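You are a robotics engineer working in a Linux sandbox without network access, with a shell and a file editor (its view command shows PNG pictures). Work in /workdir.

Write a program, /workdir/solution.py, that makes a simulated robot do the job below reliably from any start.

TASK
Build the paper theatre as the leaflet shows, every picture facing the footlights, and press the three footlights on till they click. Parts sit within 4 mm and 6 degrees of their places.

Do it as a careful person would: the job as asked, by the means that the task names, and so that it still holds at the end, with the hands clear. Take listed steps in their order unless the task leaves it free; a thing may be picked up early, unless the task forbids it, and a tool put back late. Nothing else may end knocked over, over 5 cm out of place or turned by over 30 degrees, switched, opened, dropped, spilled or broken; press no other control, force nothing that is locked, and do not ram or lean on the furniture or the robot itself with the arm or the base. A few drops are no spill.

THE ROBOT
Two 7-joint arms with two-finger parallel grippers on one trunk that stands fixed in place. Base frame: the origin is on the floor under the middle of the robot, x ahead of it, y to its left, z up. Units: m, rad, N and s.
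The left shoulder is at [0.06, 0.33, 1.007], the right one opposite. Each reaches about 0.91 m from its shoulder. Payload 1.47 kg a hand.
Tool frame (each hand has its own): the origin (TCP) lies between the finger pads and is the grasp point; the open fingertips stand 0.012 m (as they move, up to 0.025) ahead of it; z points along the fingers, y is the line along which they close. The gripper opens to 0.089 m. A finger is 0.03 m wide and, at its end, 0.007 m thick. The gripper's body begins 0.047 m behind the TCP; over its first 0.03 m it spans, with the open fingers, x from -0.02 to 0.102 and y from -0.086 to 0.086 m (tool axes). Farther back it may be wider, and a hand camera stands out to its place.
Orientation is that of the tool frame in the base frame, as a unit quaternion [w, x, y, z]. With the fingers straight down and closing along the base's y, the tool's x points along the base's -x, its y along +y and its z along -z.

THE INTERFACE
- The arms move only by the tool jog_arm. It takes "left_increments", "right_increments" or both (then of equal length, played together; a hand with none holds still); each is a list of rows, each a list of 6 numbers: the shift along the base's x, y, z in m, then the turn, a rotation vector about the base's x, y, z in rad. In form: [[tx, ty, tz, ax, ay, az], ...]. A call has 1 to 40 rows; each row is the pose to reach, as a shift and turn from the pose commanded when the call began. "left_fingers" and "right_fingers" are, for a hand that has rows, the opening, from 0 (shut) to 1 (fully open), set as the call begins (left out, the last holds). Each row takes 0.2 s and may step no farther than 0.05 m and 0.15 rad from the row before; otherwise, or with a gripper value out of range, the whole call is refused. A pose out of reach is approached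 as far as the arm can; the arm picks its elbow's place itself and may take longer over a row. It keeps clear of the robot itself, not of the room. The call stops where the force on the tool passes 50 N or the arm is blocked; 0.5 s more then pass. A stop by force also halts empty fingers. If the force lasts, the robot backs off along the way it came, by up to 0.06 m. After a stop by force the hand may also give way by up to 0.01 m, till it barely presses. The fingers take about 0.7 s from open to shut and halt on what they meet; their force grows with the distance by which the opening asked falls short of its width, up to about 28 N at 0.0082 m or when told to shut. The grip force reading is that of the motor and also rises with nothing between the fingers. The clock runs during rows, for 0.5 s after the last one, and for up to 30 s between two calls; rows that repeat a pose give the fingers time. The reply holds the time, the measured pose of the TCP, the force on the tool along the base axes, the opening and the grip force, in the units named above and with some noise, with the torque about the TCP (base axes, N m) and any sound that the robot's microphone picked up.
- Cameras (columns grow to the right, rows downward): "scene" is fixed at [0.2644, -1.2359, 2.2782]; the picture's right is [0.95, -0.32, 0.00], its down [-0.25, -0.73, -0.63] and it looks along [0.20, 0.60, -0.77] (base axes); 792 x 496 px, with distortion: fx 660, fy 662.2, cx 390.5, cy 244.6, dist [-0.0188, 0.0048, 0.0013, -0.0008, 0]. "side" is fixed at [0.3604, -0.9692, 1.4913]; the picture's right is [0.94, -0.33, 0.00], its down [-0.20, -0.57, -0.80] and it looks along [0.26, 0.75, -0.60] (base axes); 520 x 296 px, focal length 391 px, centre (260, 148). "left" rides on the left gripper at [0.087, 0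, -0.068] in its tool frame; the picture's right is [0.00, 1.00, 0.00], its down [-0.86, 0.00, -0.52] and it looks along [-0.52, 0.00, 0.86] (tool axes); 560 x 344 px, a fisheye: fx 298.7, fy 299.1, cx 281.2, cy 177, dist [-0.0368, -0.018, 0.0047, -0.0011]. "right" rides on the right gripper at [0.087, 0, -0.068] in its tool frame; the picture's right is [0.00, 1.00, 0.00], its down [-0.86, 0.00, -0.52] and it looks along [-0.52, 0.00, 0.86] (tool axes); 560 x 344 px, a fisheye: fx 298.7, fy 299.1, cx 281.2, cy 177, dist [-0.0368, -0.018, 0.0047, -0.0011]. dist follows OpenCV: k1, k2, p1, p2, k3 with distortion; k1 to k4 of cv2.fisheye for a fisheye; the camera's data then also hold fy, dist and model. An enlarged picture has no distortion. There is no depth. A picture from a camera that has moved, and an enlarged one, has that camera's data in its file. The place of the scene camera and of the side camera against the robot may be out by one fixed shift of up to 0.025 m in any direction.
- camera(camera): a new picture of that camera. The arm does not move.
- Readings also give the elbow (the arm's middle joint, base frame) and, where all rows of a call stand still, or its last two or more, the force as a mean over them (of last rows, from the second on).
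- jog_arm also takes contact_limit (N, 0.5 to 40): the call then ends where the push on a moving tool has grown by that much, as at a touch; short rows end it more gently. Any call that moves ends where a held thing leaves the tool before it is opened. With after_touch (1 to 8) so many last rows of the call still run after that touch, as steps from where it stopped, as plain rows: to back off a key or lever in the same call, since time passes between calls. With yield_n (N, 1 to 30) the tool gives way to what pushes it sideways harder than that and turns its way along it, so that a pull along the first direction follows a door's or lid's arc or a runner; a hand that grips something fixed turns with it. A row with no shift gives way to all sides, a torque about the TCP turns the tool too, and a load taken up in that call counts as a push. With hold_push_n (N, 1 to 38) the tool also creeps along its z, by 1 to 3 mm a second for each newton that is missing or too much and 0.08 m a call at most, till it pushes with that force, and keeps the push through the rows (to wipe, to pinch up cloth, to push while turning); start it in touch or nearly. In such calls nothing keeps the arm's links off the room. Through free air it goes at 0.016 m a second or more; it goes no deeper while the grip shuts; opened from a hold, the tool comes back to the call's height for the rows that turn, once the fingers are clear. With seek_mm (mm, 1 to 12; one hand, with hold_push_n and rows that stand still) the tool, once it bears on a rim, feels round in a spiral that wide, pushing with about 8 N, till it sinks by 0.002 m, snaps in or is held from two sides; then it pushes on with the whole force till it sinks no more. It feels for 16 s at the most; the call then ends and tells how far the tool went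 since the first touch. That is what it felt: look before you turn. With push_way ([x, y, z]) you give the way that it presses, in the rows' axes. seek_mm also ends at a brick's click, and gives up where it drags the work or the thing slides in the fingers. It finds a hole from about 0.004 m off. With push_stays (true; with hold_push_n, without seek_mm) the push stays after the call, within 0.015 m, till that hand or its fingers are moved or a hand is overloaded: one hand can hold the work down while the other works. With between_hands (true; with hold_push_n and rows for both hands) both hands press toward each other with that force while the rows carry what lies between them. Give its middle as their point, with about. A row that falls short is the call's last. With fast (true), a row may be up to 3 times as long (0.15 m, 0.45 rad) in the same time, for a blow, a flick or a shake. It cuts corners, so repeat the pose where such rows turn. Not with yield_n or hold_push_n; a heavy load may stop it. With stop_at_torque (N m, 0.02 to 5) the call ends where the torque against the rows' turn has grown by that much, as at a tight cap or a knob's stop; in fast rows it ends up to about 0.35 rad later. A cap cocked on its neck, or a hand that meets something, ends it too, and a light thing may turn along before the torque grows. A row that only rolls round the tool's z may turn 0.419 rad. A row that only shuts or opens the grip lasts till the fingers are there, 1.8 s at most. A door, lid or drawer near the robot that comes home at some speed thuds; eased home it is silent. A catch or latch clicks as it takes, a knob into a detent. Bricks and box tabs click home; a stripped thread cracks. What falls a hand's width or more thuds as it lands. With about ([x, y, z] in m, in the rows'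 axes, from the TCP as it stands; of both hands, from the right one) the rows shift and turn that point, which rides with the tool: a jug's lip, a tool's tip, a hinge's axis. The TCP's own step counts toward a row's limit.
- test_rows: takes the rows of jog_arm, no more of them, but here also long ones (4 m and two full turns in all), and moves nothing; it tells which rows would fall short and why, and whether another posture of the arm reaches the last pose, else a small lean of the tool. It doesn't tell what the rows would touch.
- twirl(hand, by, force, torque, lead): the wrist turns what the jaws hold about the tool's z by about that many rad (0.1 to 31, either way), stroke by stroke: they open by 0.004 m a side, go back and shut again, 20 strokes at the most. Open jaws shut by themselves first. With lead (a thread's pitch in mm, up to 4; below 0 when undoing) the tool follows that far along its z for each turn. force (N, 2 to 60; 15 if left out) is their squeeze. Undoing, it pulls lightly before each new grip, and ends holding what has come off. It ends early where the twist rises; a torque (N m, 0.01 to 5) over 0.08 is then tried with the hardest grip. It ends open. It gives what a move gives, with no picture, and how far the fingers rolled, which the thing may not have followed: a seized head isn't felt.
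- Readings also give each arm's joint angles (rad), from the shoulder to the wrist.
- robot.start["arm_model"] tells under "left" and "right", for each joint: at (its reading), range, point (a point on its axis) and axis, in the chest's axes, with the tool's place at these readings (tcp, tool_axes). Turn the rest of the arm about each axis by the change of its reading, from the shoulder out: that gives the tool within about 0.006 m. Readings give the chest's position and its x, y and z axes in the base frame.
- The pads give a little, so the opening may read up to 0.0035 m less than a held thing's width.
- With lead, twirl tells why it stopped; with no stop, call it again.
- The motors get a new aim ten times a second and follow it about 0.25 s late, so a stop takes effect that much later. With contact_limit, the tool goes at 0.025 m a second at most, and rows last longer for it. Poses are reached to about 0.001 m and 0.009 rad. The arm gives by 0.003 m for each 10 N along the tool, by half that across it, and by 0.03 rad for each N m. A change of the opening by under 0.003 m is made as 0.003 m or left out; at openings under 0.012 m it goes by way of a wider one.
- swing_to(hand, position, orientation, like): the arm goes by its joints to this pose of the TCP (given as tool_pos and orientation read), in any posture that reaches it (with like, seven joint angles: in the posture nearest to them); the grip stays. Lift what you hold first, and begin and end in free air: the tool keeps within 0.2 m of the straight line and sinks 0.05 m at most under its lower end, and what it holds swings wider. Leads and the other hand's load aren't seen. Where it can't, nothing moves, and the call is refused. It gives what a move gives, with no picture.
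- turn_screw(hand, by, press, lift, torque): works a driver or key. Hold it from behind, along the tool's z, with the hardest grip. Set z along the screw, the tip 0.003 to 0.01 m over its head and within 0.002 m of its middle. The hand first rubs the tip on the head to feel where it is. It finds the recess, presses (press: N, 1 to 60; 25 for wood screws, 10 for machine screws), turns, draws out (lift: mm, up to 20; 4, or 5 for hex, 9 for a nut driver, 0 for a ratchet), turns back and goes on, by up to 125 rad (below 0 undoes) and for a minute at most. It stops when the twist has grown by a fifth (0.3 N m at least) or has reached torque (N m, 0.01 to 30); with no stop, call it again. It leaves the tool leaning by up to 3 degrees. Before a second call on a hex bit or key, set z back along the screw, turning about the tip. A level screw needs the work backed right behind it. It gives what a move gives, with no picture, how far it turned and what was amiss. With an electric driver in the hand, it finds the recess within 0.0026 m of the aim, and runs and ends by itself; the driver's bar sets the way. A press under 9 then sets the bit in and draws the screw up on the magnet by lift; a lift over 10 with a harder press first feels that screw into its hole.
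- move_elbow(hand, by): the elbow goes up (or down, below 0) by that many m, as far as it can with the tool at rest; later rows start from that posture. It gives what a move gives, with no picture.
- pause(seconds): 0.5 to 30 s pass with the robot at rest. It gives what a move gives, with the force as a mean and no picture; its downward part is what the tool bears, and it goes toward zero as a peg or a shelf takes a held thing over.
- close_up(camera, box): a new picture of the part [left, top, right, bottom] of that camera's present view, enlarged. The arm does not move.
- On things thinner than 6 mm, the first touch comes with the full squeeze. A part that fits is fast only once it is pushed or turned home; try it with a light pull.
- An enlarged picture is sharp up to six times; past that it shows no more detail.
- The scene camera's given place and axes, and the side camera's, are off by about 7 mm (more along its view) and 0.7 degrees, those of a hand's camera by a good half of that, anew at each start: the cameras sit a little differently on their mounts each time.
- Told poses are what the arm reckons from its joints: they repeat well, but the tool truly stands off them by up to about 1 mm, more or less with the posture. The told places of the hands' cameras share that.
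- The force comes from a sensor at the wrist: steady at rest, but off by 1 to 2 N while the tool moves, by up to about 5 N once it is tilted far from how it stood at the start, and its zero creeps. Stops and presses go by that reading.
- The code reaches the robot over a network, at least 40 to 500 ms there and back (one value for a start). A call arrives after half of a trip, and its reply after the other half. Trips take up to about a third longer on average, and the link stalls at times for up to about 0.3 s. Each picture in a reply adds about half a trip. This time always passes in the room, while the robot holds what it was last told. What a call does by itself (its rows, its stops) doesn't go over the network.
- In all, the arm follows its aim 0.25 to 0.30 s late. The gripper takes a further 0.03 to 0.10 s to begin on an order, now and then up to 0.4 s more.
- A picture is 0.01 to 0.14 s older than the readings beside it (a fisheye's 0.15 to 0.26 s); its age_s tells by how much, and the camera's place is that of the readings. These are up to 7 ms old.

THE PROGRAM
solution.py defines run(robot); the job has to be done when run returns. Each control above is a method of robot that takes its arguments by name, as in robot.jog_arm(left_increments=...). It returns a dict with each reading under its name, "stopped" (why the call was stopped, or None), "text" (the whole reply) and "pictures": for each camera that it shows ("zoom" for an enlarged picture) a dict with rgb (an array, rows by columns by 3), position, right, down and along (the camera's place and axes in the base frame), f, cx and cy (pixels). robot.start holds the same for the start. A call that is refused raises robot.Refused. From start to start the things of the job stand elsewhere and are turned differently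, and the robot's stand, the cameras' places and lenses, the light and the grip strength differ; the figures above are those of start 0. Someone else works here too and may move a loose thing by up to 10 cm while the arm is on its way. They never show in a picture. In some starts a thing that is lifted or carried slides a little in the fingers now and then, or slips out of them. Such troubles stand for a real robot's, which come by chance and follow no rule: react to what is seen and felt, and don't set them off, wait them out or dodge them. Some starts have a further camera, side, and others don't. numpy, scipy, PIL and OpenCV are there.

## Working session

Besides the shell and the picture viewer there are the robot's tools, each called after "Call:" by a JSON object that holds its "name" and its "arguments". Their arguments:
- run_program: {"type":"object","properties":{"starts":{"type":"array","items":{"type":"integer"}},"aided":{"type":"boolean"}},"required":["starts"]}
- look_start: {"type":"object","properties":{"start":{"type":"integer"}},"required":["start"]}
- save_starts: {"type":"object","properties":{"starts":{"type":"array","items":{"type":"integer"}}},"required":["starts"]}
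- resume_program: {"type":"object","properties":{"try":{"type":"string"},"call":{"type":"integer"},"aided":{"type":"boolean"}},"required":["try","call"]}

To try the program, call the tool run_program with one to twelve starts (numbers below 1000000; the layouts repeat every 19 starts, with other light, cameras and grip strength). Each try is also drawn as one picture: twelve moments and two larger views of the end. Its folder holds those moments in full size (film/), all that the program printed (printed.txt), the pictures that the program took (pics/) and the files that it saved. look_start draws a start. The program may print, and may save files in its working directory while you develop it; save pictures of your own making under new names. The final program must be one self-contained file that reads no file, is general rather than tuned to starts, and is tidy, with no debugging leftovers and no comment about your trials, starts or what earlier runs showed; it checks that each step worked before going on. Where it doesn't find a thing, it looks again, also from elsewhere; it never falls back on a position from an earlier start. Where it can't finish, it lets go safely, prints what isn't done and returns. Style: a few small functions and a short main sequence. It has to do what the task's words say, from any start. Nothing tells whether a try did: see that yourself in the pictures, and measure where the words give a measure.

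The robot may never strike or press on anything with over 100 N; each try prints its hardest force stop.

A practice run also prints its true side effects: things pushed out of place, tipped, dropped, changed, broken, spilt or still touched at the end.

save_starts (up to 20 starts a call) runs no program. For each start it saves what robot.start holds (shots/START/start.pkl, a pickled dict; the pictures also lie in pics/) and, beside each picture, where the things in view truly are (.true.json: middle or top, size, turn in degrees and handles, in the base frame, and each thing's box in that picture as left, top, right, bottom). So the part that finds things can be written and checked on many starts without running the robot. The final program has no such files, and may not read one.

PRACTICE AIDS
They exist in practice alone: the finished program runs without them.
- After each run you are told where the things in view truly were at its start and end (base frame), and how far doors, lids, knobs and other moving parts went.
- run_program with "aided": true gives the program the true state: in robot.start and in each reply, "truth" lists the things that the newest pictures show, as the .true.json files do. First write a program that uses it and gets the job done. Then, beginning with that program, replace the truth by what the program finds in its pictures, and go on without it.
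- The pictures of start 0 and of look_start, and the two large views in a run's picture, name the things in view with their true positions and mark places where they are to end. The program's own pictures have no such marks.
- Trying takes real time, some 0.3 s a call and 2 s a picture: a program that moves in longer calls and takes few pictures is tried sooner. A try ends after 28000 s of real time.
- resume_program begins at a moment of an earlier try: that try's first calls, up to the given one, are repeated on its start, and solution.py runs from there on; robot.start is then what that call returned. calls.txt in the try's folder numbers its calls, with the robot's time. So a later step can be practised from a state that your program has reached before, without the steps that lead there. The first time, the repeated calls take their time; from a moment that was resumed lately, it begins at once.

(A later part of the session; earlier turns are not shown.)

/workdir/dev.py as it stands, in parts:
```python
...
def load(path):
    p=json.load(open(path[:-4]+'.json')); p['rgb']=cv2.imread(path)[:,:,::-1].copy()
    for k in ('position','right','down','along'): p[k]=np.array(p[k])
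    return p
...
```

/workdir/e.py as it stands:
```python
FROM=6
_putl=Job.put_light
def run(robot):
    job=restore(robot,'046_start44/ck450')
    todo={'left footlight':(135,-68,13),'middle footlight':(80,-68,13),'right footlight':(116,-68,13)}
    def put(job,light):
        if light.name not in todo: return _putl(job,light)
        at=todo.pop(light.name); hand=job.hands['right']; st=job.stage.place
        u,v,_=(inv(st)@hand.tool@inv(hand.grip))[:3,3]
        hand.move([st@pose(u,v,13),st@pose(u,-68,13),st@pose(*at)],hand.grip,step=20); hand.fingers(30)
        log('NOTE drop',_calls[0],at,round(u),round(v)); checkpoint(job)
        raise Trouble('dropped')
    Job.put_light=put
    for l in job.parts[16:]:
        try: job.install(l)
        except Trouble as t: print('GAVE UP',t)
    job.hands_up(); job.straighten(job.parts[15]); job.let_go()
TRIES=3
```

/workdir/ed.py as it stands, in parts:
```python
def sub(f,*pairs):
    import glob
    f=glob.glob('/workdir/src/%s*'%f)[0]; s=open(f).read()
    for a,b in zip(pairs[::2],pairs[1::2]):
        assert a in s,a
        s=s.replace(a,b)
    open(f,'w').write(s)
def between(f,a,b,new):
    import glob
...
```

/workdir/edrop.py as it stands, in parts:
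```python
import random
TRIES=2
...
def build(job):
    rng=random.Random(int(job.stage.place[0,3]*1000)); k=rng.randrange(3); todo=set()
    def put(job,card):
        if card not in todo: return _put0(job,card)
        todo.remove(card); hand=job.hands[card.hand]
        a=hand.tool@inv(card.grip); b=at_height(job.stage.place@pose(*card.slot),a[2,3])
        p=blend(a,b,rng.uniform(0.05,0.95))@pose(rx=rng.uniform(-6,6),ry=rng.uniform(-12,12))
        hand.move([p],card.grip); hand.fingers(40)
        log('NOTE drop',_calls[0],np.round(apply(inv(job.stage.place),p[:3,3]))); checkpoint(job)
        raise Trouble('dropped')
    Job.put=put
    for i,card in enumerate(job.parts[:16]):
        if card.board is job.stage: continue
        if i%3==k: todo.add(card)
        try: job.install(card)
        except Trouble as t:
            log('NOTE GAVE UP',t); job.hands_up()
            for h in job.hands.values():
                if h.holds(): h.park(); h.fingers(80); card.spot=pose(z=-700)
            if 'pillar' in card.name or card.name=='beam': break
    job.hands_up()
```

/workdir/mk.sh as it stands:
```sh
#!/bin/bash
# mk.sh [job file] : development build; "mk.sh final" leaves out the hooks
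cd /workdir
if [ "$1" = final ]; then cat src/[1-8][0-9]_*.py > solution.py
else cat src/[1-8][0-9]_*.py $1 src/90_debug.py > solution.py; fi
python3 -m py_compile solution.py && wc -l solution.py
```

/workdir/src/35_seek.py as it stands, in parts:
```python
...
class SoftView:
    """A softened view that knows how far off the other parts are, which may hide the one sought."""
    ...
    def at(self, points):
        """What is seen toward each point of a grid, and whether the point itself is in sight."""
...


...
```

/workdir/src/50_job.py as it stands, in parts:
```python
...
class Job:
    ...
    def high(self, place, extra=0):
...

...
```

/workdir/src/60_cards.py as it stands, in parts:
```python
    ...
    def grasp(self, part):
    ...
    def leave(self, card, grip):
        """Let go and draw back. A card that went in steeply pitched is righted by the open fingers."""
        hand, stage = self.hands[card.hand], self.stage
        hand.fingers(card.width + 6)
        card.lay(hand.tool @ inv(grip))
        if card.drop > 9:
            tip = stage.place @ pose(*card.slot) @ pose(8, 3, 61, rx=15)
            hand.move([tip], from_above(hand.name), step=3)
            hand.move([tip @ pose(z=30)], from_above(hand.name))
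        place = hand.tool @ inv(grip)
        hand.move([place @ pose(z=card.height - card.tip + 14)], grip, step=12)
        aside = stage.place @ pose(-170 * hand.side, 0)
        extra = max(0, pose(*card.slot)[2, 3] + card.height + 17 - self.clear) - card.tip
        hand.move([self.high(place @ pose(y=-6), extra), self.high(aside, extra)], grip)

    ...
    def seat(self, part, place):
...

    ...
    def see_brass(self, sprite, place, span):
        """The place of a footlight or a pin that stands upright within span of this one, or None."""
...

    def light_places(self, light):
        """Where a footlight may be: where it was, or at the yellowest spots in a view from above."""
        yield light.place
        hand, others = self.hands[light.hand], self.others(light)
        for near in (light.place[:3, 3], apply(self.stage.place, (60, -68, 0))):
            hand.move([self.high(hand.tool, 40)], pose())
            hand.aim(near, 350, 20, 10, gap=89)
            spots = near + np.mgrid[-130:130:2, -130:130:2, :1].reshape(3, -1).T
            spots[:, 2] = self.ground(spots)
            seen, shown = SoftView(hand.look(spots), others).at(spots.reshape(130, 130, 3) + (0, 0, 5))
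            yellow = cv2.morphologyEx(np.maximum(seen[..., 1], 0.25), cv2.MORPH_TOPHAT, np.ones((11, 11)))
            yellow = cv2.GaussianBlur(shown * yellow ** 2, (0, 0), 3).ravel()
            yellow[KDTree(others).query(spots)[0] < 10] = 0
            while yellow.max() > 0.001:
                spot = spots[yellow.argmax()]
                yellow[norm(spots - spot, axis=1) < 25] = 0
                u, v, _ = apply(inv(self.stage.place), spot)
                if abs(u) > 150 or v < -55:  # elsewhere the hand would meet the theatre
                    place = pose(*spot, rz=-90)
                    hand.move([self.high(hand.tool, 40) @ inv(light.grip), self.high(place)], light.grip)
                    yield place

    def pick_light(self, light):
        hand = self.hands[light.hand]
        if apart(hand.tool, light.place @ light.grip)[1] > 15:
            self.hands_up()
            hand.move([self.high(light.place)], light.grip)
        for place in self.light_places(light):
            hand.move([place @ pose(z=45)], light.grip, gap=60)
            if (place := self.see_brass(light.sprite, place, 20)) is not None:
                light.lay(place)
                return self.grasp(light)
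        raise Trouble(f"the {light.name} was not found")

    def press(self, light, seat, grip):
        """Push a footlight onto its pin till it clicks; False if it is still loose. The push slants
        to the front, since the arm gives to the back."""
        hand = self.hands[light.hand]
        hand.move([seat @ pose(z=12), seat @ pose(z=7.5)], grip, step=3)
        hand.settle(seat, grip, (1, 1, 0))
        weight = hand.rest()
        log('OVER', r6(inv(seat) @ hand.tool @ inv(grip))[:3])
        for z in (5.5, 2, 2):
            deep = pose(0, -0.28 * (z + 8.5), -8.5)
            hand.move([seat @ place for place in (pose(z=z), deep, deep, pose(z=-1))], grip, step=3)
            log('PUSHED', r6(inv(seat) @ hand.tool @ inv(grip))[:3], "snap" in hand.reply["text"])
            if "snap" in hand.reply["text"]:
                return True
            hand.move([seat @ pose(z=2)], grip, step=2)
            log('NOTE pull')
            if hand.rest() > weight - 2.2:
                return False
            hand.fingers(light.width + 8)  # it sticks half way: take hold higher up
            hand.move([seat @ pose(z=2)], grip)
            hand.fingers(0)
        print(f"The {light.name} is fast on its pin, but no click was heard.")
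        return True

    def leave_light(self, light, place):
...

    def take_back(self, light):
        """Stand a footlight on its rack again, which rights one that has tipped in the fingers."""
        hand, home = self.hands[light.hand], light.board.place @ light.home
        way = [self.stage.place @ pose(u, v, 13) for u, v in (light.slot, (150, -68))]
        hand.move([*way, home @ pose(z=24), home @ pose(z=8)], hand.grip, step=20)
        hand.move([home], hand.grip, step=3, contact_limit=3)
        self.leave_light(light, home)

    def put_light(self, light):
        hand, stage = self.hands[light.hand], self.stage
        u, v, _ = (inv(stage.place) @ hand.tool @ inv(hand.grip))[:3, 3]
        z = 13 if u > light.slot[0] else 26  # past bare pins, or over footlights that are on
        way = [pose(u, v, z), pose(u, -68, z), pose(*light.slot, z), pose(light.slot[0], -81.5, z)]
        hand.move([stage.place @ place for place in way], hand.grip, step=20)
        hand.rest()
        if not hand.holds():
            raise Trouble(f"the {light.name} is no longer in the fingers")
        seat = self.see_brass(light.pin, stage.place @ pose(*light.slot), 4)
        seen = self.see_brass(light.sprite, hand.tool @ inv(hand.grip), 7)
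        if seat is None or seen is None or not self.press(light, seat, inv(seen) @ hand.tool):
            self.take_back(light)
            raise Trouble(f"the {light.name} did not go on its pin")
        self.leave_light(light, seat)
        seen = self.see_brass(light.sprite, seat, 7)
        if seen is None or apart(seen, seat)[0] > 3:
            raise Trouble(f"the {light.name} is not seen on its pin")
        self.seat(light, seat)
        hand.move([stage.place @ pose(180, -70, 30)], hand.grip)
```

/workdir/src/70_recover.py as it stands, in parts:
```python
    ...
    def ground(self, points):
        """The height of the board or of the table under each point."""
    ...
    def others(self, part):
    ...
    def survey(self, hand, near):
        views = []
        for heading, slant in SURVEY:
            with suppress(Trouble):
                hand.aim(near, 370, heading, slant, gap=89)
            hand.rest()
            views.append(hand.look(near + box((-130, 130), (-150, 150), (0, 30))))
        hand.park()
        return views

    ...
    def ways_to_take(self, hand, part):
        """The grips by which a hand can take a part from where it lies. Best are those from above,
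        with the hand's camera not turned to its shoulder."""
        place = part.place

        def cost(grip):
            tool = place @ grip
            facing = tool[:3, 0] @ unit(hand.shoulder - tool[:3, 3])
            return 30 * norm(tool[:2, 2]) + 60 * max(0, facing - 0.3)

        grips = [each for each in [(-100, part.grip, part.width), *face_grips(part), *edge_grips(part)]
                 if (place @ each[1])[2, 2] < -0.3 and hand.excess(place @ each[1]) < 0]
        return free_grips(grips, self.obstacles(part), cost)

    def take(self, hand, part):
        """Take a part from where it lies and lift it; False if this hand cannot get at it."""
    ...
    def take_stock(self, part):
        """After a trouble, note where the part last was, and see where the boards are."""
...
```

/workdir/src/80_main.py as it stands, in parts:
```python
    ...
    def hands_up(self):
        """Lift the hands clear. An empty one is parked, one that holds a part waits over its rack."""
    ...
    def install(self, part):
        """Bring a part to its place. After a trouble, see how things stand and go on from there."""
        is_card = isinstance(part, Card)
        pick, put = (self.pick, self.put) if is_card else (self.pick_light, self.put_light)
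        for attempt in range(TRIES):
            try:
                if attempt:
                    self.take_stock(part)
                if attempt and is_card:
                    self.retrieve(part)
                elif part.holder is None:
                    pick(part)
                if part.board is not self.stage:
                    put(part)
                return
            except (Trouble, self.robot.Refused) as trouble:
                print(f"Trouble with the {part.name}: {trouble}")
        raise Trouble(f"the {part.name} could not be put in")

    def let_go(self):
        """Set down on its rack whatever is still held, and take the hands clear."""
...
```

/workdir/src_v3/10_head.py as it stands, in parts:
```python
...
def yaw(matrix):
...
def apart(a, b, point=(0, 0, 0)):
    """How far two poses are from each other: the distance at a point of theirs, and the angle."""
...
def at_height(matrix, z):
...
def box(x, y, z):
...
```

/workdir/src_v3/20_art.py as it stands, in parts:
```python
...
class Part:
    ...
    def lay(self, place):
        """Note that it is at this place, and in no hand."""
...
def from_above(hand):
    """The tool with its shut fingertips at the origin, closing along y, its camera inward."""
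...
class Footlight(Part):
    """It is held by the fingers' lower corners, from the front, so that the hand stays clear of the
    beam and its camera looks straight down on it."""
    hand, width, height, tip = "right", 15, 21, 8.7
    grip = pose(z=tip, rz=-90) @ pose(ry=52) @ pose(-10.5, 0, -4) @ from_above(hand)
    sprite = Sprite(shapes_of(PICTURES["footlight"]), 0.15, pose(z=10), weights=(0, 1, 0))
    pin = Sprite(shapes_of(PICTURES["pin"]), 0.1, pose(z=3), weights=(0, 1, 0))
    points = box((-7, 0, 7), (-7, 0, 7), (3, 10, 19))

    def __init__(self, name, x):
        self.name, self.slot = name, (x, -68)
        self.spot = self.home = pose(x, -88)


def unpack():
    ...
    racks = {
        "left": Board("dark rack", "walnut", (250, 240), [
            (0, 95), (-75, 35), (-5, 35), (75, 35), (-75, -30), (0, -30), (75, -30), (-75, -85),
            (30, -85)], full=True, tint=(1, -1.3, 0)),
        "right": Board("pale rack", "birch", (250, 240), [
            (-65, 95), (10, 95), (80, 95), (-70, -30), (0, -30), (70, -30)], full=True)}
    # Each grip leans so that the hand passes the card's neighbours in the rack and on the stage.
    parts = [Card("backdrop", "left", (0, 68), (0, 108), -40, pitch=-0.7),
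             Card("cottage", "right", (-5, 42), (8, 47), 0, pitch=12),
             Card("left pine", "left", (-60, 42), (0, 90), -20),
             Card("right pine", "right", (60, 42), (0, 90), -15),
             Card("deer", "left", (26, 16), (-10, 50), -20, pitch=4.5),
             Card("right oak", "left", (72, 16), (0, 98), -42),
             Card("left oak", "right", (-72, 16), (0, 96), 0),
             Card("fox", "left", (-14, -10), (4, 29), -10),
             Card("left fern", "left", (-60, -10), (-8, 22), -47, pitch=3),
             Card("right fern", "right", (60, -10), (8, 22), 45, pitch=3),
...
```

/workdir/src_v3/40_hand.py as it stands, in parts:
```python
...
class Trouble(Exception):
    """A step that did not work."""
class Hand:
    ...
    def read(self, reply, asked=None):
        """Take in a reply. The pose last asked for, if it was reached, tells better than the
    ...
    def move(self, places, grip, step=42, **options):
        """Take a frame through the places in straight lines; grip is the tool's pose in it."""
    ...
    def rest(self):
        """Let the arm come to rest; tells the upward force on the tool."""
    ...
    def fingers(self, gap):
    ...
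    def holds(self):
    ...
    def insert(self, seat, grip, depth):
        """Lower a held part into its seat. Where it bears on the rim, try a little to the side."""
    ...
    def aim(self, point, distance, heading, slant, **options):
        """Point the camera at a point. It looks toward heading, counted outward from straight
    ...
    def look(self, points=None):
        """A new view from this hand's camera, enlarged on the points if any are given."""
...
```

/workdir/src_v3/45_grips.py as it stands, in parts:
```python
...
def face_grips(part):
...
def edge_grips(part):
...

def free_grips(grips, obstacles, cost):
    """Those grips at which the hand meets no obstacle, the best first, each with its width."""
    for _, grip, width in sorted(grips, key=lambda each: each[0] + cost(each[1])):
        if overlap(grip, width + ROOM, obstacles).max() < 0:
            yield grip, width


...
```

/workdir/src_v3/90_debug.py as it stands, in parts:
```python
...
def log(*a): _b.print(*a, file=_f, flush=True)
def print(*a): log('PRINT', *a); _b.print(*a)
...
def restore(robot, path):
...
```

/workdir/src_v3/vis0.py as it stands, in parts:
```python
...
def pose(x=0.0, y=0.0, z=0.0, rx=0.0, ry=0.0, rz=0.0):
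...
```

View /workdir/v/a.png

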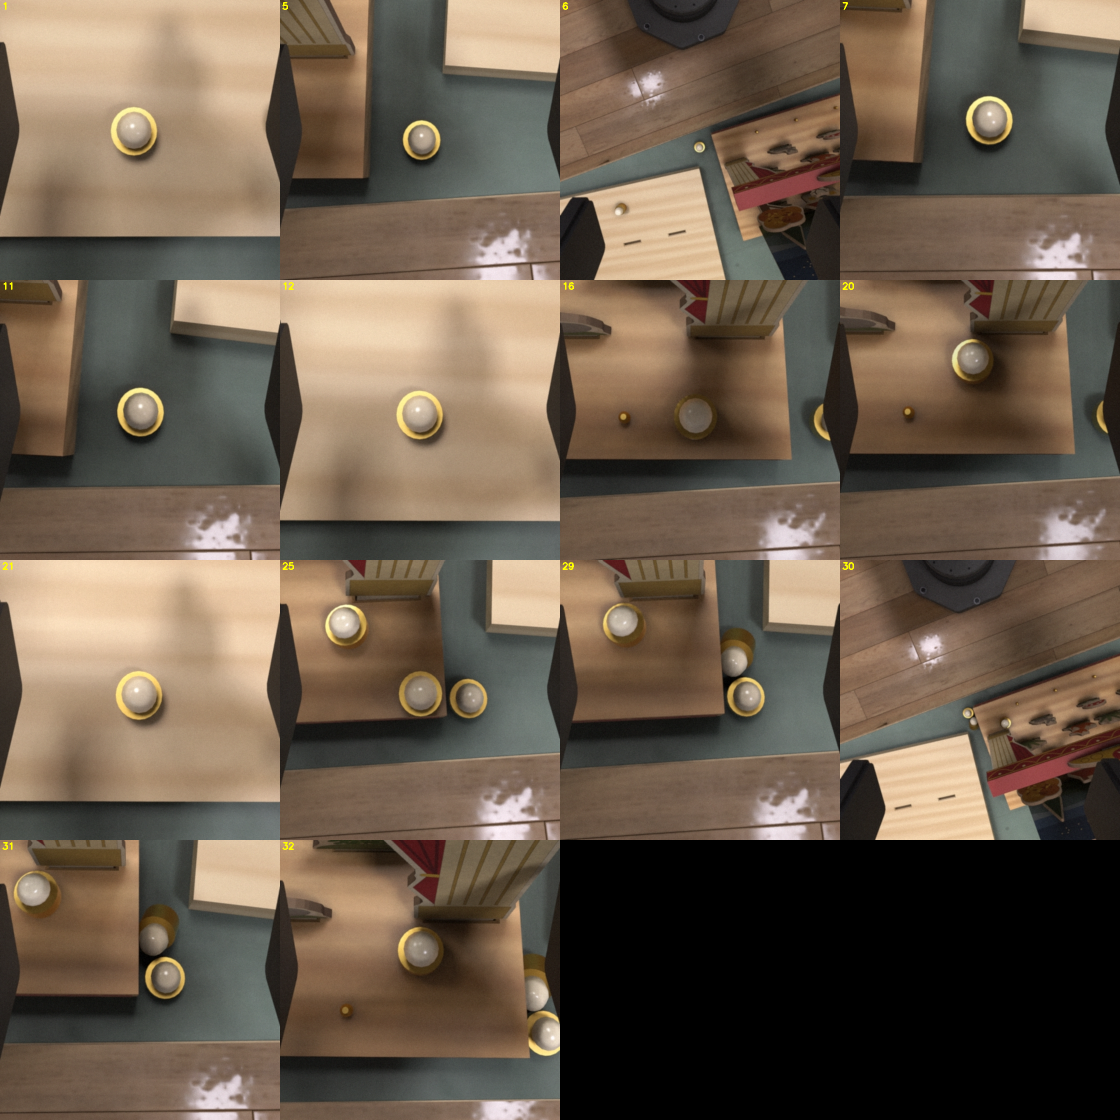

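```bash
cd /workdir; grep -l -E 'left the tool|held thing|no longer in' runs/*/log.txt; for f in $(grep -l -E 'left the tool|held thing' runs/0[1-4]*/log.txt); do echo "== $f"; grep -m1 -B5 -E 'left the tool|held thing' $f | sed 's/ q \[.*//; s/ e \[[^]]*\]//' | cut -c1-200; done 2>/dev/null | head -70
```

```text
runs/007_start5/log.txt
runs/012_start0/log.txt
runs/024_start19/log.txt
runs/024_start23/log.txt
runs/024_start24/log.txt
runs/029_start23/log.txt
runs/032_start0/log.txt
runs/032_start11/log.txt
runs/032_start16/log.txt
runs/032_start7/log.txt
runs/044_start24/log.txt
runs/045_start24/log.txt
runs/046_start36/log.txt
== runs/012_start0/log.txt
   match v22 find/face_stage/set_up 0.81 [605.48, -156.34, 769.38, 0.0, 0.0, 88.0] off [-0.1, -3.0, 0.0, 0.0, 0.0, -2.0]
   fit v22 stage from [605.48, -156.34, 769.38, 0.0, 0.0, 88.0] moved [-0.86, 1.81, 0.0, 0.0, 0.0, 0.66]
  #71 t195.0 r swivel/face_stage/set_up n22 at [670.3, -186.4, 800.8] F [0.2, -0.2, 0.4] gap 70.0 0.0
  #73 t198.5 r swivel/face_stage/set_up n5 at [671.2, -185.7, 791.9] F [0.0, -0.3, 0.4] gap 70.0 0.0
  #74 t200.3 r fingers/swivel/face_stage/set_up n2 at [671.0, -185.2, 791.9] F [0.0, 0.1, 0.2] gap 58.7 27.8
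  #75 t206.0 r swivel/face_stage/set_up n33 at [619.2, -225.9, 795.5] F [1.1, 0.7, 0.9] gap 4.0 26.4
== runs/024_start19/log.txt
  #137 t399.6 r grasp/pick n2 at [600.9, -380.7, 831.7] F [-0.3, 0.6, -0.1] gap 22.6 0.1
  #138 t401.3 r fingers/grasp/pick n2 at [601.2, -380.4, 832.2] F [-0.6, 0.7, 0.2] gap 3.0 20.4
GRIP cottage [-0.47, 0.16, 0.16, 0.03, 0.32, -0.0] -167
  #139 t403.3 r pick n5 at [601.4, -380.5, 849.9] F [-0.4, 0.6, -0.2] gap 3.0 20.4
  #140 t405.6 r pick n5 at [600.6, -381.3, 1016.1] F [-0.6, 0.7, 0.0] gap 0.0 16.8
     TEXT heard: thud | stopped in row 5 (right hand): the held thing left the tool; the commanded pose is now the measured one
== runs/024_start23/log.txt
  #262 t484.1 r fingers/grasp/pick n2 at [616.5, -577.2, 798.0] F [0.6, -0.2, 0.2] gap 2.9 25.1
GRIP right fern [0.23, 0.24, -0.61, 0.09, 0.26, -0.23] -3
  #263 t485.7 r pick n5 at [616.5, -577.2, 816.5] F [0.6, -0.2, -0.2] gap 2.9 25.6
  #264 t487.7 r pick n7 at [612.9, -576.2, 984.3] F [0.6, -0.3, 0.0] gap 2.9 25.2
  #265 t489.6 r put n9 at [587.9, -338.7, 983.5] F [0.4, -0.7, -0.2] gap 0.0 21.3
     TEXT heard: thud | stopped in row 7 (right hand): the held thing left the tool; the commanded pose is now the measured one
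== runs/024_start24/log.txt
  #100 t234.7 r grasp/pick n5 at [637.9, -303.6, 857.7] F [-0.1, 0.0, -0.5] gap 22.1 0.1
  #101 t236.6 r grasp/pick n2 at [638.2, -303.4, 832.0] F [-0.1, 0.1, -0.7] gap 22.1 0.1
  #102 t237.8 r fingers/grasp/pick n2 at [638.2, -303.4, 832.1] F [0.0, 0.0, -0.7] gap 2.6 22.2
GRIP cottage [-0.14, -0.04, 0.8, 0.16, 0.0, -0.06] -132
  #103 t239.5 r pick n5 at [638.7, -303.2, 850.1] F [-0.1, 0.3, -0.6] gap 0.0 19.1
     TEXT stopped in row 5 (right hand): the held thing left the tool; the commanded pose is now the measured one
== runs/029_start23/log.txt
  #273 t507.3 r fingers/grasp/pick n2 at [614.8, -575.3, 798.9] F [0.4, -0.5, 0.3] gap 2.9 24.6
GRIP right fern [-0.54, 0.21, 0.14, 0.11, 0.0, -0.04] -5
  #274 t508.9 r pick n5 at [614.8, -575.4, 817.7] F [0.4, -0.3, 0.0] gap 2.9 26.1
  #275 t510.7 r pick n5 at [611.7, -574.9, 984.0] F [0.4, -0.3, -0.2] gap 2.9 25.9
  #276 t512.8 r put n9 at [581.7, -305.5, 984.3] F [0.2, -0.6, 0.3] gap 0.0 21.1
     TEXT heard: thud | stopped in row 8 (right hand): the held thing left the tool; the commanded pose is now the measured one
== runs/032_start0/log.txt
  #386 t906.6 l grasp/pick n2 at [715.1, 142.8, 889.4] F [0.8, 0.5, -0.4] gap 21.5 0.1
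  #387 t908.4 l fingers/grasp/pick n2 at [715.2, 142.8, 889.5] F [0.4, 0.5, -0.5] gap 2.7 25.3
GRIP left pillar [0.37, -0.14, -0.11, -0.28, 0.05, 0.06] -43
  #388 t910.4 l pick n5 at [715.5, 143.0, 907.8] F [0.4, 0.5, -0.5] gap 2.7 25.2
  #389 t912.3 l pick n5 at [711.9, 144.0, 1055.7] F [0.4, 0.7, 0.0] gap 0.0 22.8
     TEXT stopped in row 4 (left hand): the held thing left the tool; the commanded pose is now the measured one
== runs/032_start11/log.txt
  #142 t288.2 r fingers/grasp/pick n2 at [726.3, -389.5, 875.2] F [-0.2, 0.0, -0.4] gap 2.7 24.9
GRIP right pine [-0.03, -0.04, 0.18, 0.01, -0.03, -0.13] -38
  #143 t289.9 r pick n5 at [726.8, -389.2, 892.7] F [0.1, 0.0, -0.5] gap 2.7 24.7
  #144 t291.7 r pick n5 at [719.5, -389.5, 1057.9] F [0.2, 0.0, -0.6] gap 2.7 24.8
  #145 t293.3 r put n9 at [674.5, -290.7, 1058.4] F [0.1, 0.1, -0.4] gap 0.0 21.5
     TEXT heard: thud | stopped in row 3 (right hand): the held thing left the tool; the commanded pose is now the measured one
== runs/032_start16/log.txt
  #250 t510.5 l fingers/grasp/pick n2 at [594.7, 160.3, 843.7] F [0.3, 0.1, 0.3] gap 0.0 22.0
GRIP fox [0.04, 0.24, 31.53, 0.06, -0.22, -0.28] -164
NOTE trouble missed
===== left fern 250
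  #251 t511.6 r aim/watch/pick n2 at [363.2, -152.8, 966.5] F [-0.2, 0.8, -0.3] gap 0.0 22.5
     TEXT stopped in row 2 (left hand): the held thing left the tool; the commanded pose is now the measured one
== runs/032_start7/log.txt
  #368 t715.1 l fingers/grasp/pick n2 at [708.8, 257.1, 891.0] F [-0.5, -0.1, 0.6] gap 2.8 24.8
GRIP left pillar [-0.51, 0.27, 0.91, -0.32, 0.22, 0.12] -60
  #369 t716.8 l pick n5 at [708.6, 257.2, 908.5] F [-0.2, -0.1, 0.1] gap 2.8 25.1
  #370 t718.7 l pick n5 at [707.6, 257.2, 1075.3] F [-0.2, 0.0, 0.0] gap 2.8 25.1
  #371 t720.1 l  n5 at [603.8, 166.6, 1073.8] F [-0.2, 0.1, -0.3] gap 0.0 20.8
     TEXT heard: thud | stopped in row 5 (left hand): the held thing left the tool; the commanded pose is now the measured one
== runs/044_start24/log.txt
LIGHT 0.92 [0.3, 0.1, 0.0]
  #424 view 3 r see_brass/put_light (560, 560)
   match v3 see_brass/put_light 0.52 [500.5, -41.94, 783.59, 0.07, -0.18, -87.42] off [0.75, -0.15, 0.0, 0.0, 0.0, -0.0]
LIGHT 0.52 [0.75, -0.15, 0.0]
  #425 t789.4 r take_back/put_light n30 at [499.4, -236.7, 820.3] F [0.2, 1.6, -1.4] gap 0.0 19.6
     TEXT stopped in row 18 (right hand): the held thing left the tool; the commanded pose is now the measured one
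```

```bash
cd /workdir; python3 - <<'E'
import glob,re
for f in sorted(glob.glob('runs/0[1-4]*/log.txt')):
    r=int(f[5:8])
    if r not in (18,24,29,32,34,46): continue
    out=[]; n=0
    for l in open(f):
        if l.startswith('HELD'):
            n+=1
            try: x=eval(re.search(r'\[.*?\]',l)[0])
            except Exception: continue
            if abs(x[2])>2.2 or abs(x[4])>2.5 or abs(x[0])>3.5: out.append('%s %.1f,%.1f r%.1f'%(l[5:].split(' [')[0],x[0],x[2],x[4]))
    print(f[5:-8],n,out)
E
sed -n '/===== cottage/,/hands_up/p' runs/046_start36/log.txt | sed 's/ q \[.*//; s/ e \[[^]]*\]//' | cut -c1-200 | tail -6
```

```text
018_start14 14 []
018_start15 14 []
018_start4 0 []
024_start19 1 []
024_start20 0 []
024_start21 19 []
024_start23 9 ['left pine 0.88 0.5,-6.5 r0.0', 'deer 0.71 -2.7,-3.4 r4.2']
024_start24 1 []
024_start25 19 []
024_start29 19 []
024_start32 8 ['right pine 0.87 1.0,-4.5 r-0.0', 'left oak 0.78 1.5,-3.5 r-0.6', 'fox 0.68 0.8,-5.0 r-4.2']
029_start19 19 ['right pine 0.86 1.0,-7.0 r-0.0', 'deer 0.72 -1.2,-3.9 r2.4', 'left oak 0.78 0.0,-2.5 r0.0']
029_start20 19 ['left pine 0.86 -1.0,-3.0 r0.6', 'left fern 0.83 -1.5,-4.4 r4.2']
029_start22 19 []
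029_start23 18 ['left oak 0.83 -0.5,-6.0 r0.6', 'fox 0.76 0.2,-3.5 r-3.0']
029_start24 17 ['right pine 0.85 1.0,-7.0 r-0.6', 'left oak 0.81 -1.5,-11.5 r1.2', 'hare 0.77 -1.0,-3.5 r0.0']
029_start26 18 []
029_start27 19 []
029_start28 17 ['right pine 0.87 1.0,-3.5 r0.0', 'left oak 0.82 -1.0,-3.0 r-0.0', 'beam 0.42 1.6,-1.4 r-3.0', 'beam 0.44 1.6,-0.9 r-3.0']
029_start30 19 ['right pine 0.87 0.5,-2.5 r-0.0']
029_start32 19 ['fox 0.67 0.2,-3.5 r-2.4', 'left fern 0.78 -0.9,-3.9 r4.8', 'right pillar 0.85 -3.5,-6.5 r1.2']
032_start0 8 ['right pine 0.88 1.5,-2.5 r-0.0', 'right oak 0.85 -1.0,-5.5 r0.6']
032_start11 9 ['cottage 0.91 -0.0,-3.0 r-0.0', 'right fern 0.78 -2.4,-2.6 r-1.8', 'toadstool 0.77 0.5,-2.5 r1.2', 'left pillar 0.9 1.0,-4.5 r0.0', 'right pillar 0.86 1.0,-3.5 r-0.6']
032_start13 12 ['left pillar 0.75 -12.8,2.5 r6.6', 'left pillar 0.84 -25.3,5.8 r13.8']
032_start15 9 []
032_start16 5 ['hare 0.73 -4.5,-0.2 r-1.8', 'right pillar 0.83 -5.5,-0.5 r-0.0']
032_start4 8 ['left pine 0.88 -1.0,-2.5 r-0.0']
032_start7 9 ['beam 0.42 1.5,-3.0 r-0.6']
032_start8 11 ['right pine 0.86 2.0,-2.5 r-0.0', 'right fern 0.8 -2.4,1.1 r3.6']
034_start14 1 []
034_start15 12 ['left fern 0.81 -2.9,2.1 r3.6', 'right fern 0.79 2.0,2.5 r-1.2']
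034_start4 30 ['cottage 0.89 1.9,2.6 r-1.8', 'left pine 0.88 -4.0,-0.9 r1.8', 'left pine 0.88 -5.5,-0.2 r3.0', 'left pine 0.88 -6.5,-0.7 r3.6', 'left pine 0.88 -7.5,-0.1 r4.2', 'deer 0.73 -2.7,-3.4 r3.6', 'deer 0.71 -3.1,-2.8 r4.2', 'deer 0.71 -3.1,-2.8 r4.2', 'deer 0.72 -3.6,-2.3 r4.2', 'deer 0.71 -3.7,-2.8 r4.2', 'deer 0.7 -3.6,-2.3 r4.2']
034_start8 12 []
046_start31 16 []
046_start33 16 ['cottage 0.89 0.5,-2.5 r-1.2', 'right pine 0.86 2.0,-3.0 r-0.6']
046_start34 16 []
046_start35 16 []
046_start36 1 []
046_start37 16 []
046_start40 15 ['cottage 0.81 2.0,-2.5 r-0.6', 'left pine 0.85 -0.0,-3.0 r-0.6', 'right pine 0.8 2.0,-3.0 r-0.6', 'left oak 0.72 -1.0,-8.5 r0.6', 'fox 0.7 0.7,-7.0 r-4.8', 'right pillar 0.82 1.5,-2.5 r-0.6']
046_start44 16 []
  #93 t222.4 r fingers/shut/grasp/pick n2 at [555.7, -325.4, 832.4] F [-0.2, 0.0, 0.0] gap 2.7 25.2
  #94 t224.1 r pick n5 at [555.7, -325.5, 850.3] F [-0.1, 0.1, 0.1] gap 2.7 25.0
  #95 t225.6 r pick n5 at [556.0, -325.4, 985.1] F [-0.2, -0.1, 0.2] gap 0.0 20.7
     TEXT stopped in row 4 (right hand): the held thing left the tool; the commanded pose is now the measured one
PRINT Trouble with the cottage: stopped in row 4 (right hand): the held thing left the tool; the commanded pose is now the measured one
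  #96 t227.2 r hands_up/take_stock n5 at [555.6, -325.6, 1070.4] F [-0.3, 0.1, -0.1] gap 0.0 21.8
```

```bash
cd /workdir; python3 - <<'E'
from ed import *
sub('20','(8, 47), 0, pitch=12)','(4, 41), 0, pitch=15)',
'''    points = box((-7, 0, 7), (-7, 0, 7), (3, 10, 19))
''','''    points, middle = box((-7, 0, 7), (-7, 0, 7), (3, 10, 19)), (0, 0, 10)
''')
sub('45','''def free_grips(''','''def all_grips(part):
    """Every grip on a part: how poor a hold it is, the tool's pose and the width held."""
    if isinstance(part, Card):
        return [(-100, part.grip, part.width), *face_grips(part), *edge_grips(part)]
    return [(abs(turn + 90) / 5 - lean,
             pose(z=part.tip, rz=turn) @ pose(ry=lean) @ pose(lane, 0, -4) @ from_above(part.hand), part.width)
            for turn in range(-135, 46, 15) for lean, lane in ((52, -10.5), (35, -8), (15, -2))]


def free_grips(''')
sub('70','''        grips = [each for each in [(-100, part.grip, part.width), *face_grips(part), *edge_grips(part)]
                 if''','''        grips = [each for each in all_grips(part)
                 if''')
sub('60','pose(8, 3, 61, rx=15)','pose(4, 3, 61, rx=15)')
between('60','    def light_places','    def press','''    def pick_light(self, light):
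        hand = self.hands[light.hand]
        if apart(hand.tool, light.place @ light.grip)[1] > 15:
            self.hands_up()
            hand.move([self.high(light.place)], light.grip)
        hand.move([light.place @ pose(z=45)], light.grip, gap=60)
        place = self.see_brass(light.sprite, light.place, 15)
        if place is None:
            raise Trouble(f"the {light.name} is not where it was")
        light.lay(place)
        self.grasp(light)

''')
between('60','    def take_back','        hand.rest()\n        if not hand.holds():\n            raise Trouble(f"the {light.name}','''    def take_back(self, light, way):
        """Stand a footlight on its rack again, which rights one that has tipped in the fingers."""
        hand, home = self.hands[light.hand], light.board.place @ light.home
        hand.move([*way, home @ pose(z=24), home @ pose(z=8)], hand.grip, step=20)
        hand.move([home], hand.grip, step=3, contact_limit=3)
        self.leave_light(light, home)

    def put_light(self, light):
        hand, stage = self.hands[light.hand], self.stage
        u, v, _ = (inv(stage.place) @ hand.tool @ inv(hand.grip))[:3, 3]
        spots = (u, v), (min(u, 190), v), (150, -68), light.slot, (light.slot[0], -81.5)
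        way = [stage.place @ pose(*spot, 13) for spot in spots]
        hand.move(way, hand.grip, step=20)
''')
sub('60','self.take_back(light)\n','self.take_back(light, way[3:0:-1])\n')
f='src/70_recover.py'; s=open(f).read()
s+='''    def yellow_spots(self, hand, near, others):
        """The yellowest spots on the ground round a point, apart from the other parts."""
        hand.aim(near, 370, 20, 10, gap=89)
        spots = near + np.mgrid[-130:130:2, -130:130:2, :1].reshape(3, -1).T
        spots[:, 2] = self.ground(spots)
        seen, shown = SoftView(hand.look(spots), others).at(spots.reshape(130, 130, 3) + (0, 0, 5))
        yellow = cv2.morphologyEx(np.maximum(seen[..., 1], 0.25), cv2.MORPH_TOPHAT, np.ones((11, 11)))
        yellow = cv2.GaussianBlur(shown * yellow ** 2, (0, 0), 3).ravel()
        yellow[KDTree(others).query(spots)[0] < 10] = 0
        while yellow.max() > 0.001:
            spot = spots[yellow.argmax()]
            yellow[norm(spots - spot, axis=1) < 25] = 0
            yield spot

    def seek_light(self, light):
        """Find a footlight that stands near where it last was, or else near its pin."""
        hand = self.hands[light.hand]
        for place in (light.place, self.stage.place @ pose(*light.slot)):
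            near = at_height(place, light.board.place[2, 3])[:3, 3]
            for spot in islice(self.yellow_spots(hand, near, self.others(light)), 4):
                hand.aim(spot, 370, 20, 0)
                hand.rest()
                seen = self.see_brass(light.sprite, pose(*spot, rz=yaw(self.stage.place)), 15)
                if seen is not None:
                    return light.lay(at_height(seen, self.ground([seen[:3, 3]])[0]))
        raise Trouble(f"the {light.name} was not found standing")

    def retrieve_light(self, light):
        """Get a footlight, from wherever it stands, into the hand by way of its place on the rack."""
        hand, home = self.hands[light.hand], light.board.place @ light.home
        if light.holder is None:
            self.seek_light(light)
            if apart(light.place, self.stage.place @ pose(*light.slot))[0] < 3:
                return self.seat(light, light.place)
            if apart(light.place, home)[0] > 10 and not self.take(hand, light):
                raise Trouble(f"the hand cannot get at the {light.name}")
        if light.holder is hand:
            self.take_back(light, [self.high(home, 30)])
        self.pick_light(light)

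'''
open(f,'w').write(s)
between('80','        is_card = isinstance','                if part.board is not self.stage:\n                    put','''        if isinstance(part, Card):
            pick, retrieve, put = self.pick, self.retrieve, self.put
        else:
            pick, retrieve, put = self.pick_light, self.retrieve_light, self.put_light
        for attempt in range(TRIES):
            try:
                if attempt:
                    self.take_stock(part)
                    retrieve(part)
                else:
                    pick(part)
''')
E
sed -i "s/(135,-68,13)/(138,-68,13)/; s/(116,-68,13)/(185,-20,13)/; s/st@pose(u,-68,13),/st@pose(190,v,13),st@pose(150,-68,13),/; s/except Trouble as t: print('GAVE UP',t)/except Trouble as t: print('GAVE UP',t); job.hands_up()/" e.py; ./mk.sh e.py; python3 - <<'E'
import sys; sys.path.insert(0,'/workdir')
from dev import *
from sol import *
import pickle
class R: start=pickle.load(open('/workdir/shots/6/start.pkl','rb'))
job=Job(R); d=pickle.load(open('/workdir/runs/046_start44/ck450.pkl','rb')); boards=[job.stage,*job.racks.values(),job.beam]
for b,(b.place,b.holes) in zip(boards,d['boards']): pass
for p,(k,p.spot,_) in zip(job.parts,d['spots']): p.board=boards[k]
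l=job.parts[16]; h=job.hands['right']
for v in(-20,-45,-55,-62,-68,-78):
  row=[]
  for u in (0,30,80,105,124,128,132,136,140,150,160,175,190):
    p=job.stage.place@pose(u,v); l.lay(at_height(p,job.ground([p[:3,3]])[0]))
    g=next(job.ways_to_take(h,l),None)
    row.append('%d:'%u+('-' if g is None else '%.0f/%.0f'%(np.degrees(np.arccos(-g[0][2,2])),np.degrees(np.arctan2(-g[0][1,2],-g[0][0,2])))))
  print(v,*row)
E
```

```text
1666 solution.py
-20 0:- 30:- 80:- 105:- 124:- 128:- 132:- 136:- 140:- 150:52/-90 160:52/-90 175:52/-90 190:52/-90
-45 0:- 30:- 80:- 105:- 124:- 128:- 132:- 136:- 140:- 150:- 160:- 175:- 190:-
-55 0:- 30:- 80:- 105:- 124:- 128:- 132:- 136:- 140:- 150:- 160:52/-90 175:- 190:-
-62 0:52/-90 30:52/-90 80:52/-90 105:52/-90 124:- 128:- 132:- 136:35/15 140:35/30 150:52/-75 160:52/-90 175:52/-90 190:52/-90
-68 0:52/-90 30:52/-90 80:52/-90 105:52/-90 124:- 128:- 132:35/-0 136:35/-0 140:35/-0 150:52/-75 160:52/-90 175:52/-90 190:52/-90
-78 0:52/-90 30:52/-90 80:52/-90 105:52/-90 124:- 128:- 132:35/-0 136:52/-30 140:52/-30 150:52/-90 160:52/-90 175:52/-90 190:52/-90
```

Call:
{"name": "resume_program", "arguments": {"try": "046_start44", "call": 450}}

```text
start 44: the program ran to its end; ended at 1253 s after 174 calls; force stops 0; side effects: none; picture: runs/050_start44/film.png
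truly, at the start (base frame, m): theatre stage middle [0.68, 0.003, 0.758], turned 164.0 degrees; night sky backdrop middle [0.772, 0.28, 0.814], turned -89.0 degrees; pine cut-out middle [0.713, 0.354, 0.81], turned -89.0 degrees; pine cut-out middle [0.771, -0.363, 0.81], turned -94.0 degrees; cottage cut-out middle [0.657, -0.205, 0.782], turned -94.0 degrees; left oak cut-out middle [0.778, -0.296, 0.809], turned -94.0 degrees; right oak cut-out middle [0.713, 0.206, 0.809], turned -89.0 degrees; deer cut-out middle [0.649, 0.279, 0.785], turned -89.0 degrees; fern cut-out middle [0.648, 0.353, 0.77], turned -89.0 degrees; fern cut-out middle [0.647, -0.344, 0.77], turned -94.0 degrees; fox cut-out middle [0.65, 0.203, 0.774], turned -89.0 degrees; toadstool cut-out middle [0.652, -0.275, 0.769], turned -94.0 degrees; hare cut-out middle [0.593, 0.352, 0.773], turned -89.0 degrees; left curtain pillar middle [0.712, 0.276, 0.819], turned -89.0 degrees; right curtain pillar middle [0.784, -0.211, 0.819], turned -94.0 degrees; star crest middle [0.594, 0.247, 0.768], turned -89.0 degrees
truly, at the end (base frame, m): theatre stage middle [0.599, 0.003, 0.758], turned -93.0 degrees; night sky backdrop middle [0.667, 0.0, 0.825], turned -93.0 degrees; pine cut-out middle [0.645, 0.061, 0.821], turned -93.0 degrees; pine cut-out middle [0.638, -0.058, 0.821], turned -93.0 degrees; cottage cut-out middle [0.641, 0.006, 0.793], turned -93.0 degrees; left oak cut-out middle [0.62, 0.072, 0.82], turned -93.0 degrees; right oak cut-out middle [0.612, -0.067, 0.82], turned -93.0 degrees; deer cut-out middle [0.614, -0.023, 0.796], turned -93.0 degrees; fern cut-out middle [0.593, 0.064, 0.781], turned -93.0 degrees; fern cut-out middle [0.586, -0.055, 0.781], turned -93.0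 degrees; fox cut-out middle [0.59, 0.018, 0.785], turned -93.0 degrees; toadstool cut-out middle [0.565, 0.044, 0.78], turned -93.0 degrees; hare cut-out middle [0.562, -0.025, 0.784], turned -93.0 degrees; left curtain pillar middle [0.568, 0.092, 0.83], turned -93.0 degrees; right curtain pillar middle [0.558, -0.081, 0.83], turned -93.0 degrees; star crest middle [0.563, 0.005, 0.923], turned -93.0 degrees
Trouble with the left footlight: dropped
Trouble with the middle footlight: dropped
Trouble with the right footlight: dropped
```

```bash
cd /workdir; grep -E '^(NOTE|LIGHT|PUSHED|PORTAL|real|=====)' runs/050_start44/log.txt | cut -c1-110; cat > e.py <<'E'
FROM=17
def run(robot):
    job=restore(robot,'046_start36/ck86'); c=job.parts[1]; h=job.hands['right']
    _pick=Job.pick
    def pick(job,card):
        Job.pick=_pick; c.holder=h; h.grip=c.grip; raise Trouble('slipped')
    Job.pick=pick
    job.install(c); job.let_go()
E
./mk.sh e.py
```

```text
===== left footlight 450
LIGHT 0.92 [-1.95, -0.6, 0.0]
NOTE drop 463 (138, -68, 13) 217 -13
LIGHT 0.84 [2.55, 2.1, 0.0]
NOTE take right [   8.   -5.   30.  -33. -124.  -16.] 15 down -0.62
LIGHT 0.9 [-0.15, 0.75, 0.0]
LIGHT 0.75 [-0.6, -0.4, 0.0]
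LIGHT 0.8 [-0.3, -0.3, -0.0]
PUSHED [0.05, -0.39, -1.1] True
LIGHT 0.95 [0.15, 0.0, 0.0]
===== middle footlight 511
LIGHT 0.94 [-0.6, -1.2, 0.0]
NOTE drop 519 (80, -68, 13) 273 -18
LIGHT 0.89 [1.95, 4.2, 0.0]
NOTE take right [  0. -10.  30. -96. -96. -47.] 15 down -0.62
LIGHT 0.93 [-0.75, 0.45, 0.0]
LIGHT 0.78 [-0.2, -0.5, 0.0]
LIGHT 0.81 [0.15, -0.6, 0.0]
PUSHED [0.18, -0.43, -0.37] True
LIGHT 0.95 [0.0, -0.0, 0.0]
===== right footlight 563
LIGHT 0.95 [-0.3, -1.05, 0.0]
NOTE drop 571 (185, -20, 13) 328 -23
LIGHT 0.93 [0.6, 4.2, 0.0]
NOTE take right [  0. -10.  30. -96. -96. -47.] 15 down -0.62
LIGHT 0.95 [-0.3, 0.3, 0.0]
LIGHT 0.75 [-1.0, -0.7, 0.0]
LIGHT 0.82 [-0.9, -0.45, 0.0]
PUSHED [-0.21, -0.48, -1.29] True
LIGHT 0.95 [0.15, 0.0, 0.0]
PORTAL [-0.75, -0.08, 0.0, 0.0, 0.0, 0.16]
real 418 cpu 8
1656 solution.py
```

Call:
{"name": "resume_program", "arguments": {"try": "046_start36", "call": 95}}

```text
start 36: the program ran to its end; ended at 426 s after 89 calls; force stops 0; side effects: none; picture: runs/051_start36/film.png
truly, at the start (base frame, m): theatre stage middle [0.58, -0.097, 0.758], turned -96.0 degrees; night sky backdrop middle [0.689, 0.175, 0.814], turned -90.0 degrees; pine cut-out middle [0.631, 0.25, 0.81], turned -90.0 degrees; pine cut-out middle [0.674, -0.473, 0.81], turned -93.0 degrees; cottage cut-out middle [0.556, -0.318, 0.782], turned -93.0 degrees; left oak cut-out middle [0.679, -0.406, 0.809], turned -93.0 degrees; right oak cut-out middle [0.628, 0.103, 0.809], turned -90.0 degrees; deer cut-out middle [0.565, 0.176, 0.785], turned -90.0 degrees; fern cut-out middle [0.566, 0.25, 0.77], turned -90.0 degrees; fern cut-out middle [0.55, -0.458, 0.77], turned -93.0 degrees; fox cut-out middle [0.565, 0.1, 0.774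], turned -90.0 degrees; toadstool cut-out middle [0.553, -0.388, 0.769], turned -93.0 degrees; hare cut-out middle [0.511, 0.251, 0.773], turned -90.0 degrees; left curtain pillar middle [0.628, 0.173, 0.819], turned -90.0 degrees; right curtain pillar middle [0.683, -0.321, 0.819], turned -93.0 degrees; star crest middle [0.51, 0.146, 0.768], turned -90.0 degrees
truly, at the end (base frame, m): theatre stage middle [0.508, -0.105, 0.758], turned -90.0 degrees; night sky backdrop middle [0.578, -0.105, 0.825], turned -90.0 degrees; pine cut-out middle [0.631, 0.25, 0.81], turned -90.0 degrees; pine cut-out middle [0.674, -0.473, 0.81], turned -93.0 degrees; cottage cut-out middle [0.549, -0.1, 0.793], turned -90.0 degrees; left oak cut-out middle [0.681, -0.406, 0.809], turned -93.0 degrees; right oak cut-out middle [0.628, 0.103, 0.809], turned -90.0 degrees; deer cut-out middle [0.565, 0.176, 0.785], turned -90.0 degrees; fern cut-out middle [0.566, 0.25, 0.77], turned -90.0 degrees; fern cut-out middle [0.55, -0.458, 0.77], turned -93.0 degrees; fox cut-out middle [0.565, 0.1, 0.774], turned -90.0 degrees; toadstool cut-out middle [0.553, -0.388, 0.769], turned -93.0 degrees; hare cut-out middle [0.511, 0.251, 0.773], turned -90.0 degrees; left curtain pillar middle [0.628, 0.173, 0.819], turned -90.0 degrees; right curtain pillar middle [0.682, -0.321, 0.819], turned -93.0 degrees; star crest middle [0.51, 0.146, 0.768], turned -90.0 degrees
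Trouble with the cottage: slipped
```

```bash
cd /workdir; python3 tab.py 51 -a; grep -A16 '^HELD' runs/051_start36/log.txt | sed 's/ q \[.*//' | cut -c1-170 | tail -20
```

```text
--- 36 (L17)
  cottage 86: ! T:slipped ! seek 0.86 [4, 5, 6, 7, 8, 9] [ 565 -328 765 -53 59 -80] ! take right [ 4 -15 14 -74 -106 -84] 60 down -0.98 ! over left [ 5 0 -22 0 0 0] z [ 0.4 0.9 -0.3] [ 0.6 -0.8 -0.3] ! pivot 10 0.58 [-5.15, -1.57, 5.47, 0.71, -4.08, 3.25] ! met [-0.07, 0.14, -0.16] ! over right [ 4 0 66 0 180 0] z [ 0 -1 -0.1] [-0 1 0] ! met [-0.69, -0.09, -0.15] H 0.86 -0.7,0.0,0.9 r-8.4 IN -0.1,-0.3,0.1 S 0.88 0.5,0.0,0.0 r0.0 real 278 cpu 71
HELD cottage 0.86 [-0.65, 0.0, 0.91, -0.0, -8.4, 0.0]
  #162 t405.9 r insert/put n3 at [527.1, -113.9, 848.2] e [-0.6, -0.2, -0.4, 0.2, 0.0, -0.1] F [0.2, -0.1, 0.9] gap 2.7 25.0
  #163 t407.1 r insert/put n3 at [529.3, -113.7, 841.3] e [-0.4, 0.0, 0.0, 0.1, -0.1, 0.0] F [0.3, -0.1, 0.4] gap 2.7 24.9
IN [-0.11, -0.31, 0.12, 0.05, 0.07, 0.0]
  #164 t408.1 r fingers/leave/put n2 at [529.2, -113.8, 841.3] e [-0.4, -0.1, 0.0, 0.0, -0.0, 0.0] F [0.2, -0.1, 0.3] gap 8.0 0.0
  #165 t410.6 r leave/put n9 at [545.9, -103.9, 855.0] e [-0.1, -0.1, 0.1, -0.1, 0.3, 0.2] F [0.3, 0.0, 0.3] gap 8.0 0.1
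  #166 t411.6 r leave/put n2 at [538.2, -103.8, 884.4] e [-0.0, -0.1, 0.6, -0.1, 0.0, -0.0] F [0.2, 0.2, 0.2] gap 8.0 0.0
  #167 t413.2 r leave/put n5 at [530.6, -99.0, 914.1] e [0.3, 0.2, 0.1, 0.0, 0.0, 0.0] F [0.4, -0.2, 0.0] gap 8.0 0.1
  #168 t416.1 r leave/put n11 at [506.2, -288.8, 952.0] e [-0.2, -0.2, -0.4, 0.0, -0.1, -0.2] F [0.1, -0.2, -0.3] gap 8.0 0.1
  #169 view 13 l front_view/check_seated/put (560, 560)
   fit v13 stage from [507.35, -104.57, 770.09, -0.0, -0.0, -90.31] moved [-0.19, -0.36, 1.35, 0.0, 0.0, 0.23]
SEATED cottage 0.88 [0.5, 0.0, 0.0, 0.0, 0.0, -0.0]
  #170 t419.1 r hands_up/let_go n9 at [506.3, -289.1, 1070.4] e [0.1, -0.3, 0.3, -0.1, -0.1, -0.0] F [0.1, 0.0, -0.1] gap 8.0 0.0
  #171 t421.5 l hands_up/let_go n9 at [336.8, 25.4, 1070.6] e [0.0, 0.2, 0.5, 0.0, -0.0, -0.0] F [0.0, -0.4, 0.2] gap 0.0 23.0
  #172 swing r try_swing/swing/park/hands_up/let_go
  #173 swing l try_swing/swing/park/hands_up/let_go
real 278 cpu 71
```

```bash
cd /workdir; python3 - <<'E'
s=open('edrop.py').read()
s=s.replace("        hand.move([p],card.grip); hand.fingers(40)","        if rng.random()<0.35: p=pose(z=-rng.uniform(0,80))@a@pose(rx=rng.uniform(-2,2),ry=rng.uniform(-6,6))\n        hand.move([p],card.grip); hand.fingers(card.width+12)")
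s=s.replace("if i%3==k: todo","if i and i%4==k: todo").replace("randrange(3)","randrange(4)").replace("TRIES=2","TRIES=3")
open('edrop.py','w').write(s)
E
./mk.sh edrop.py
```

```text
1673 solution.py
```

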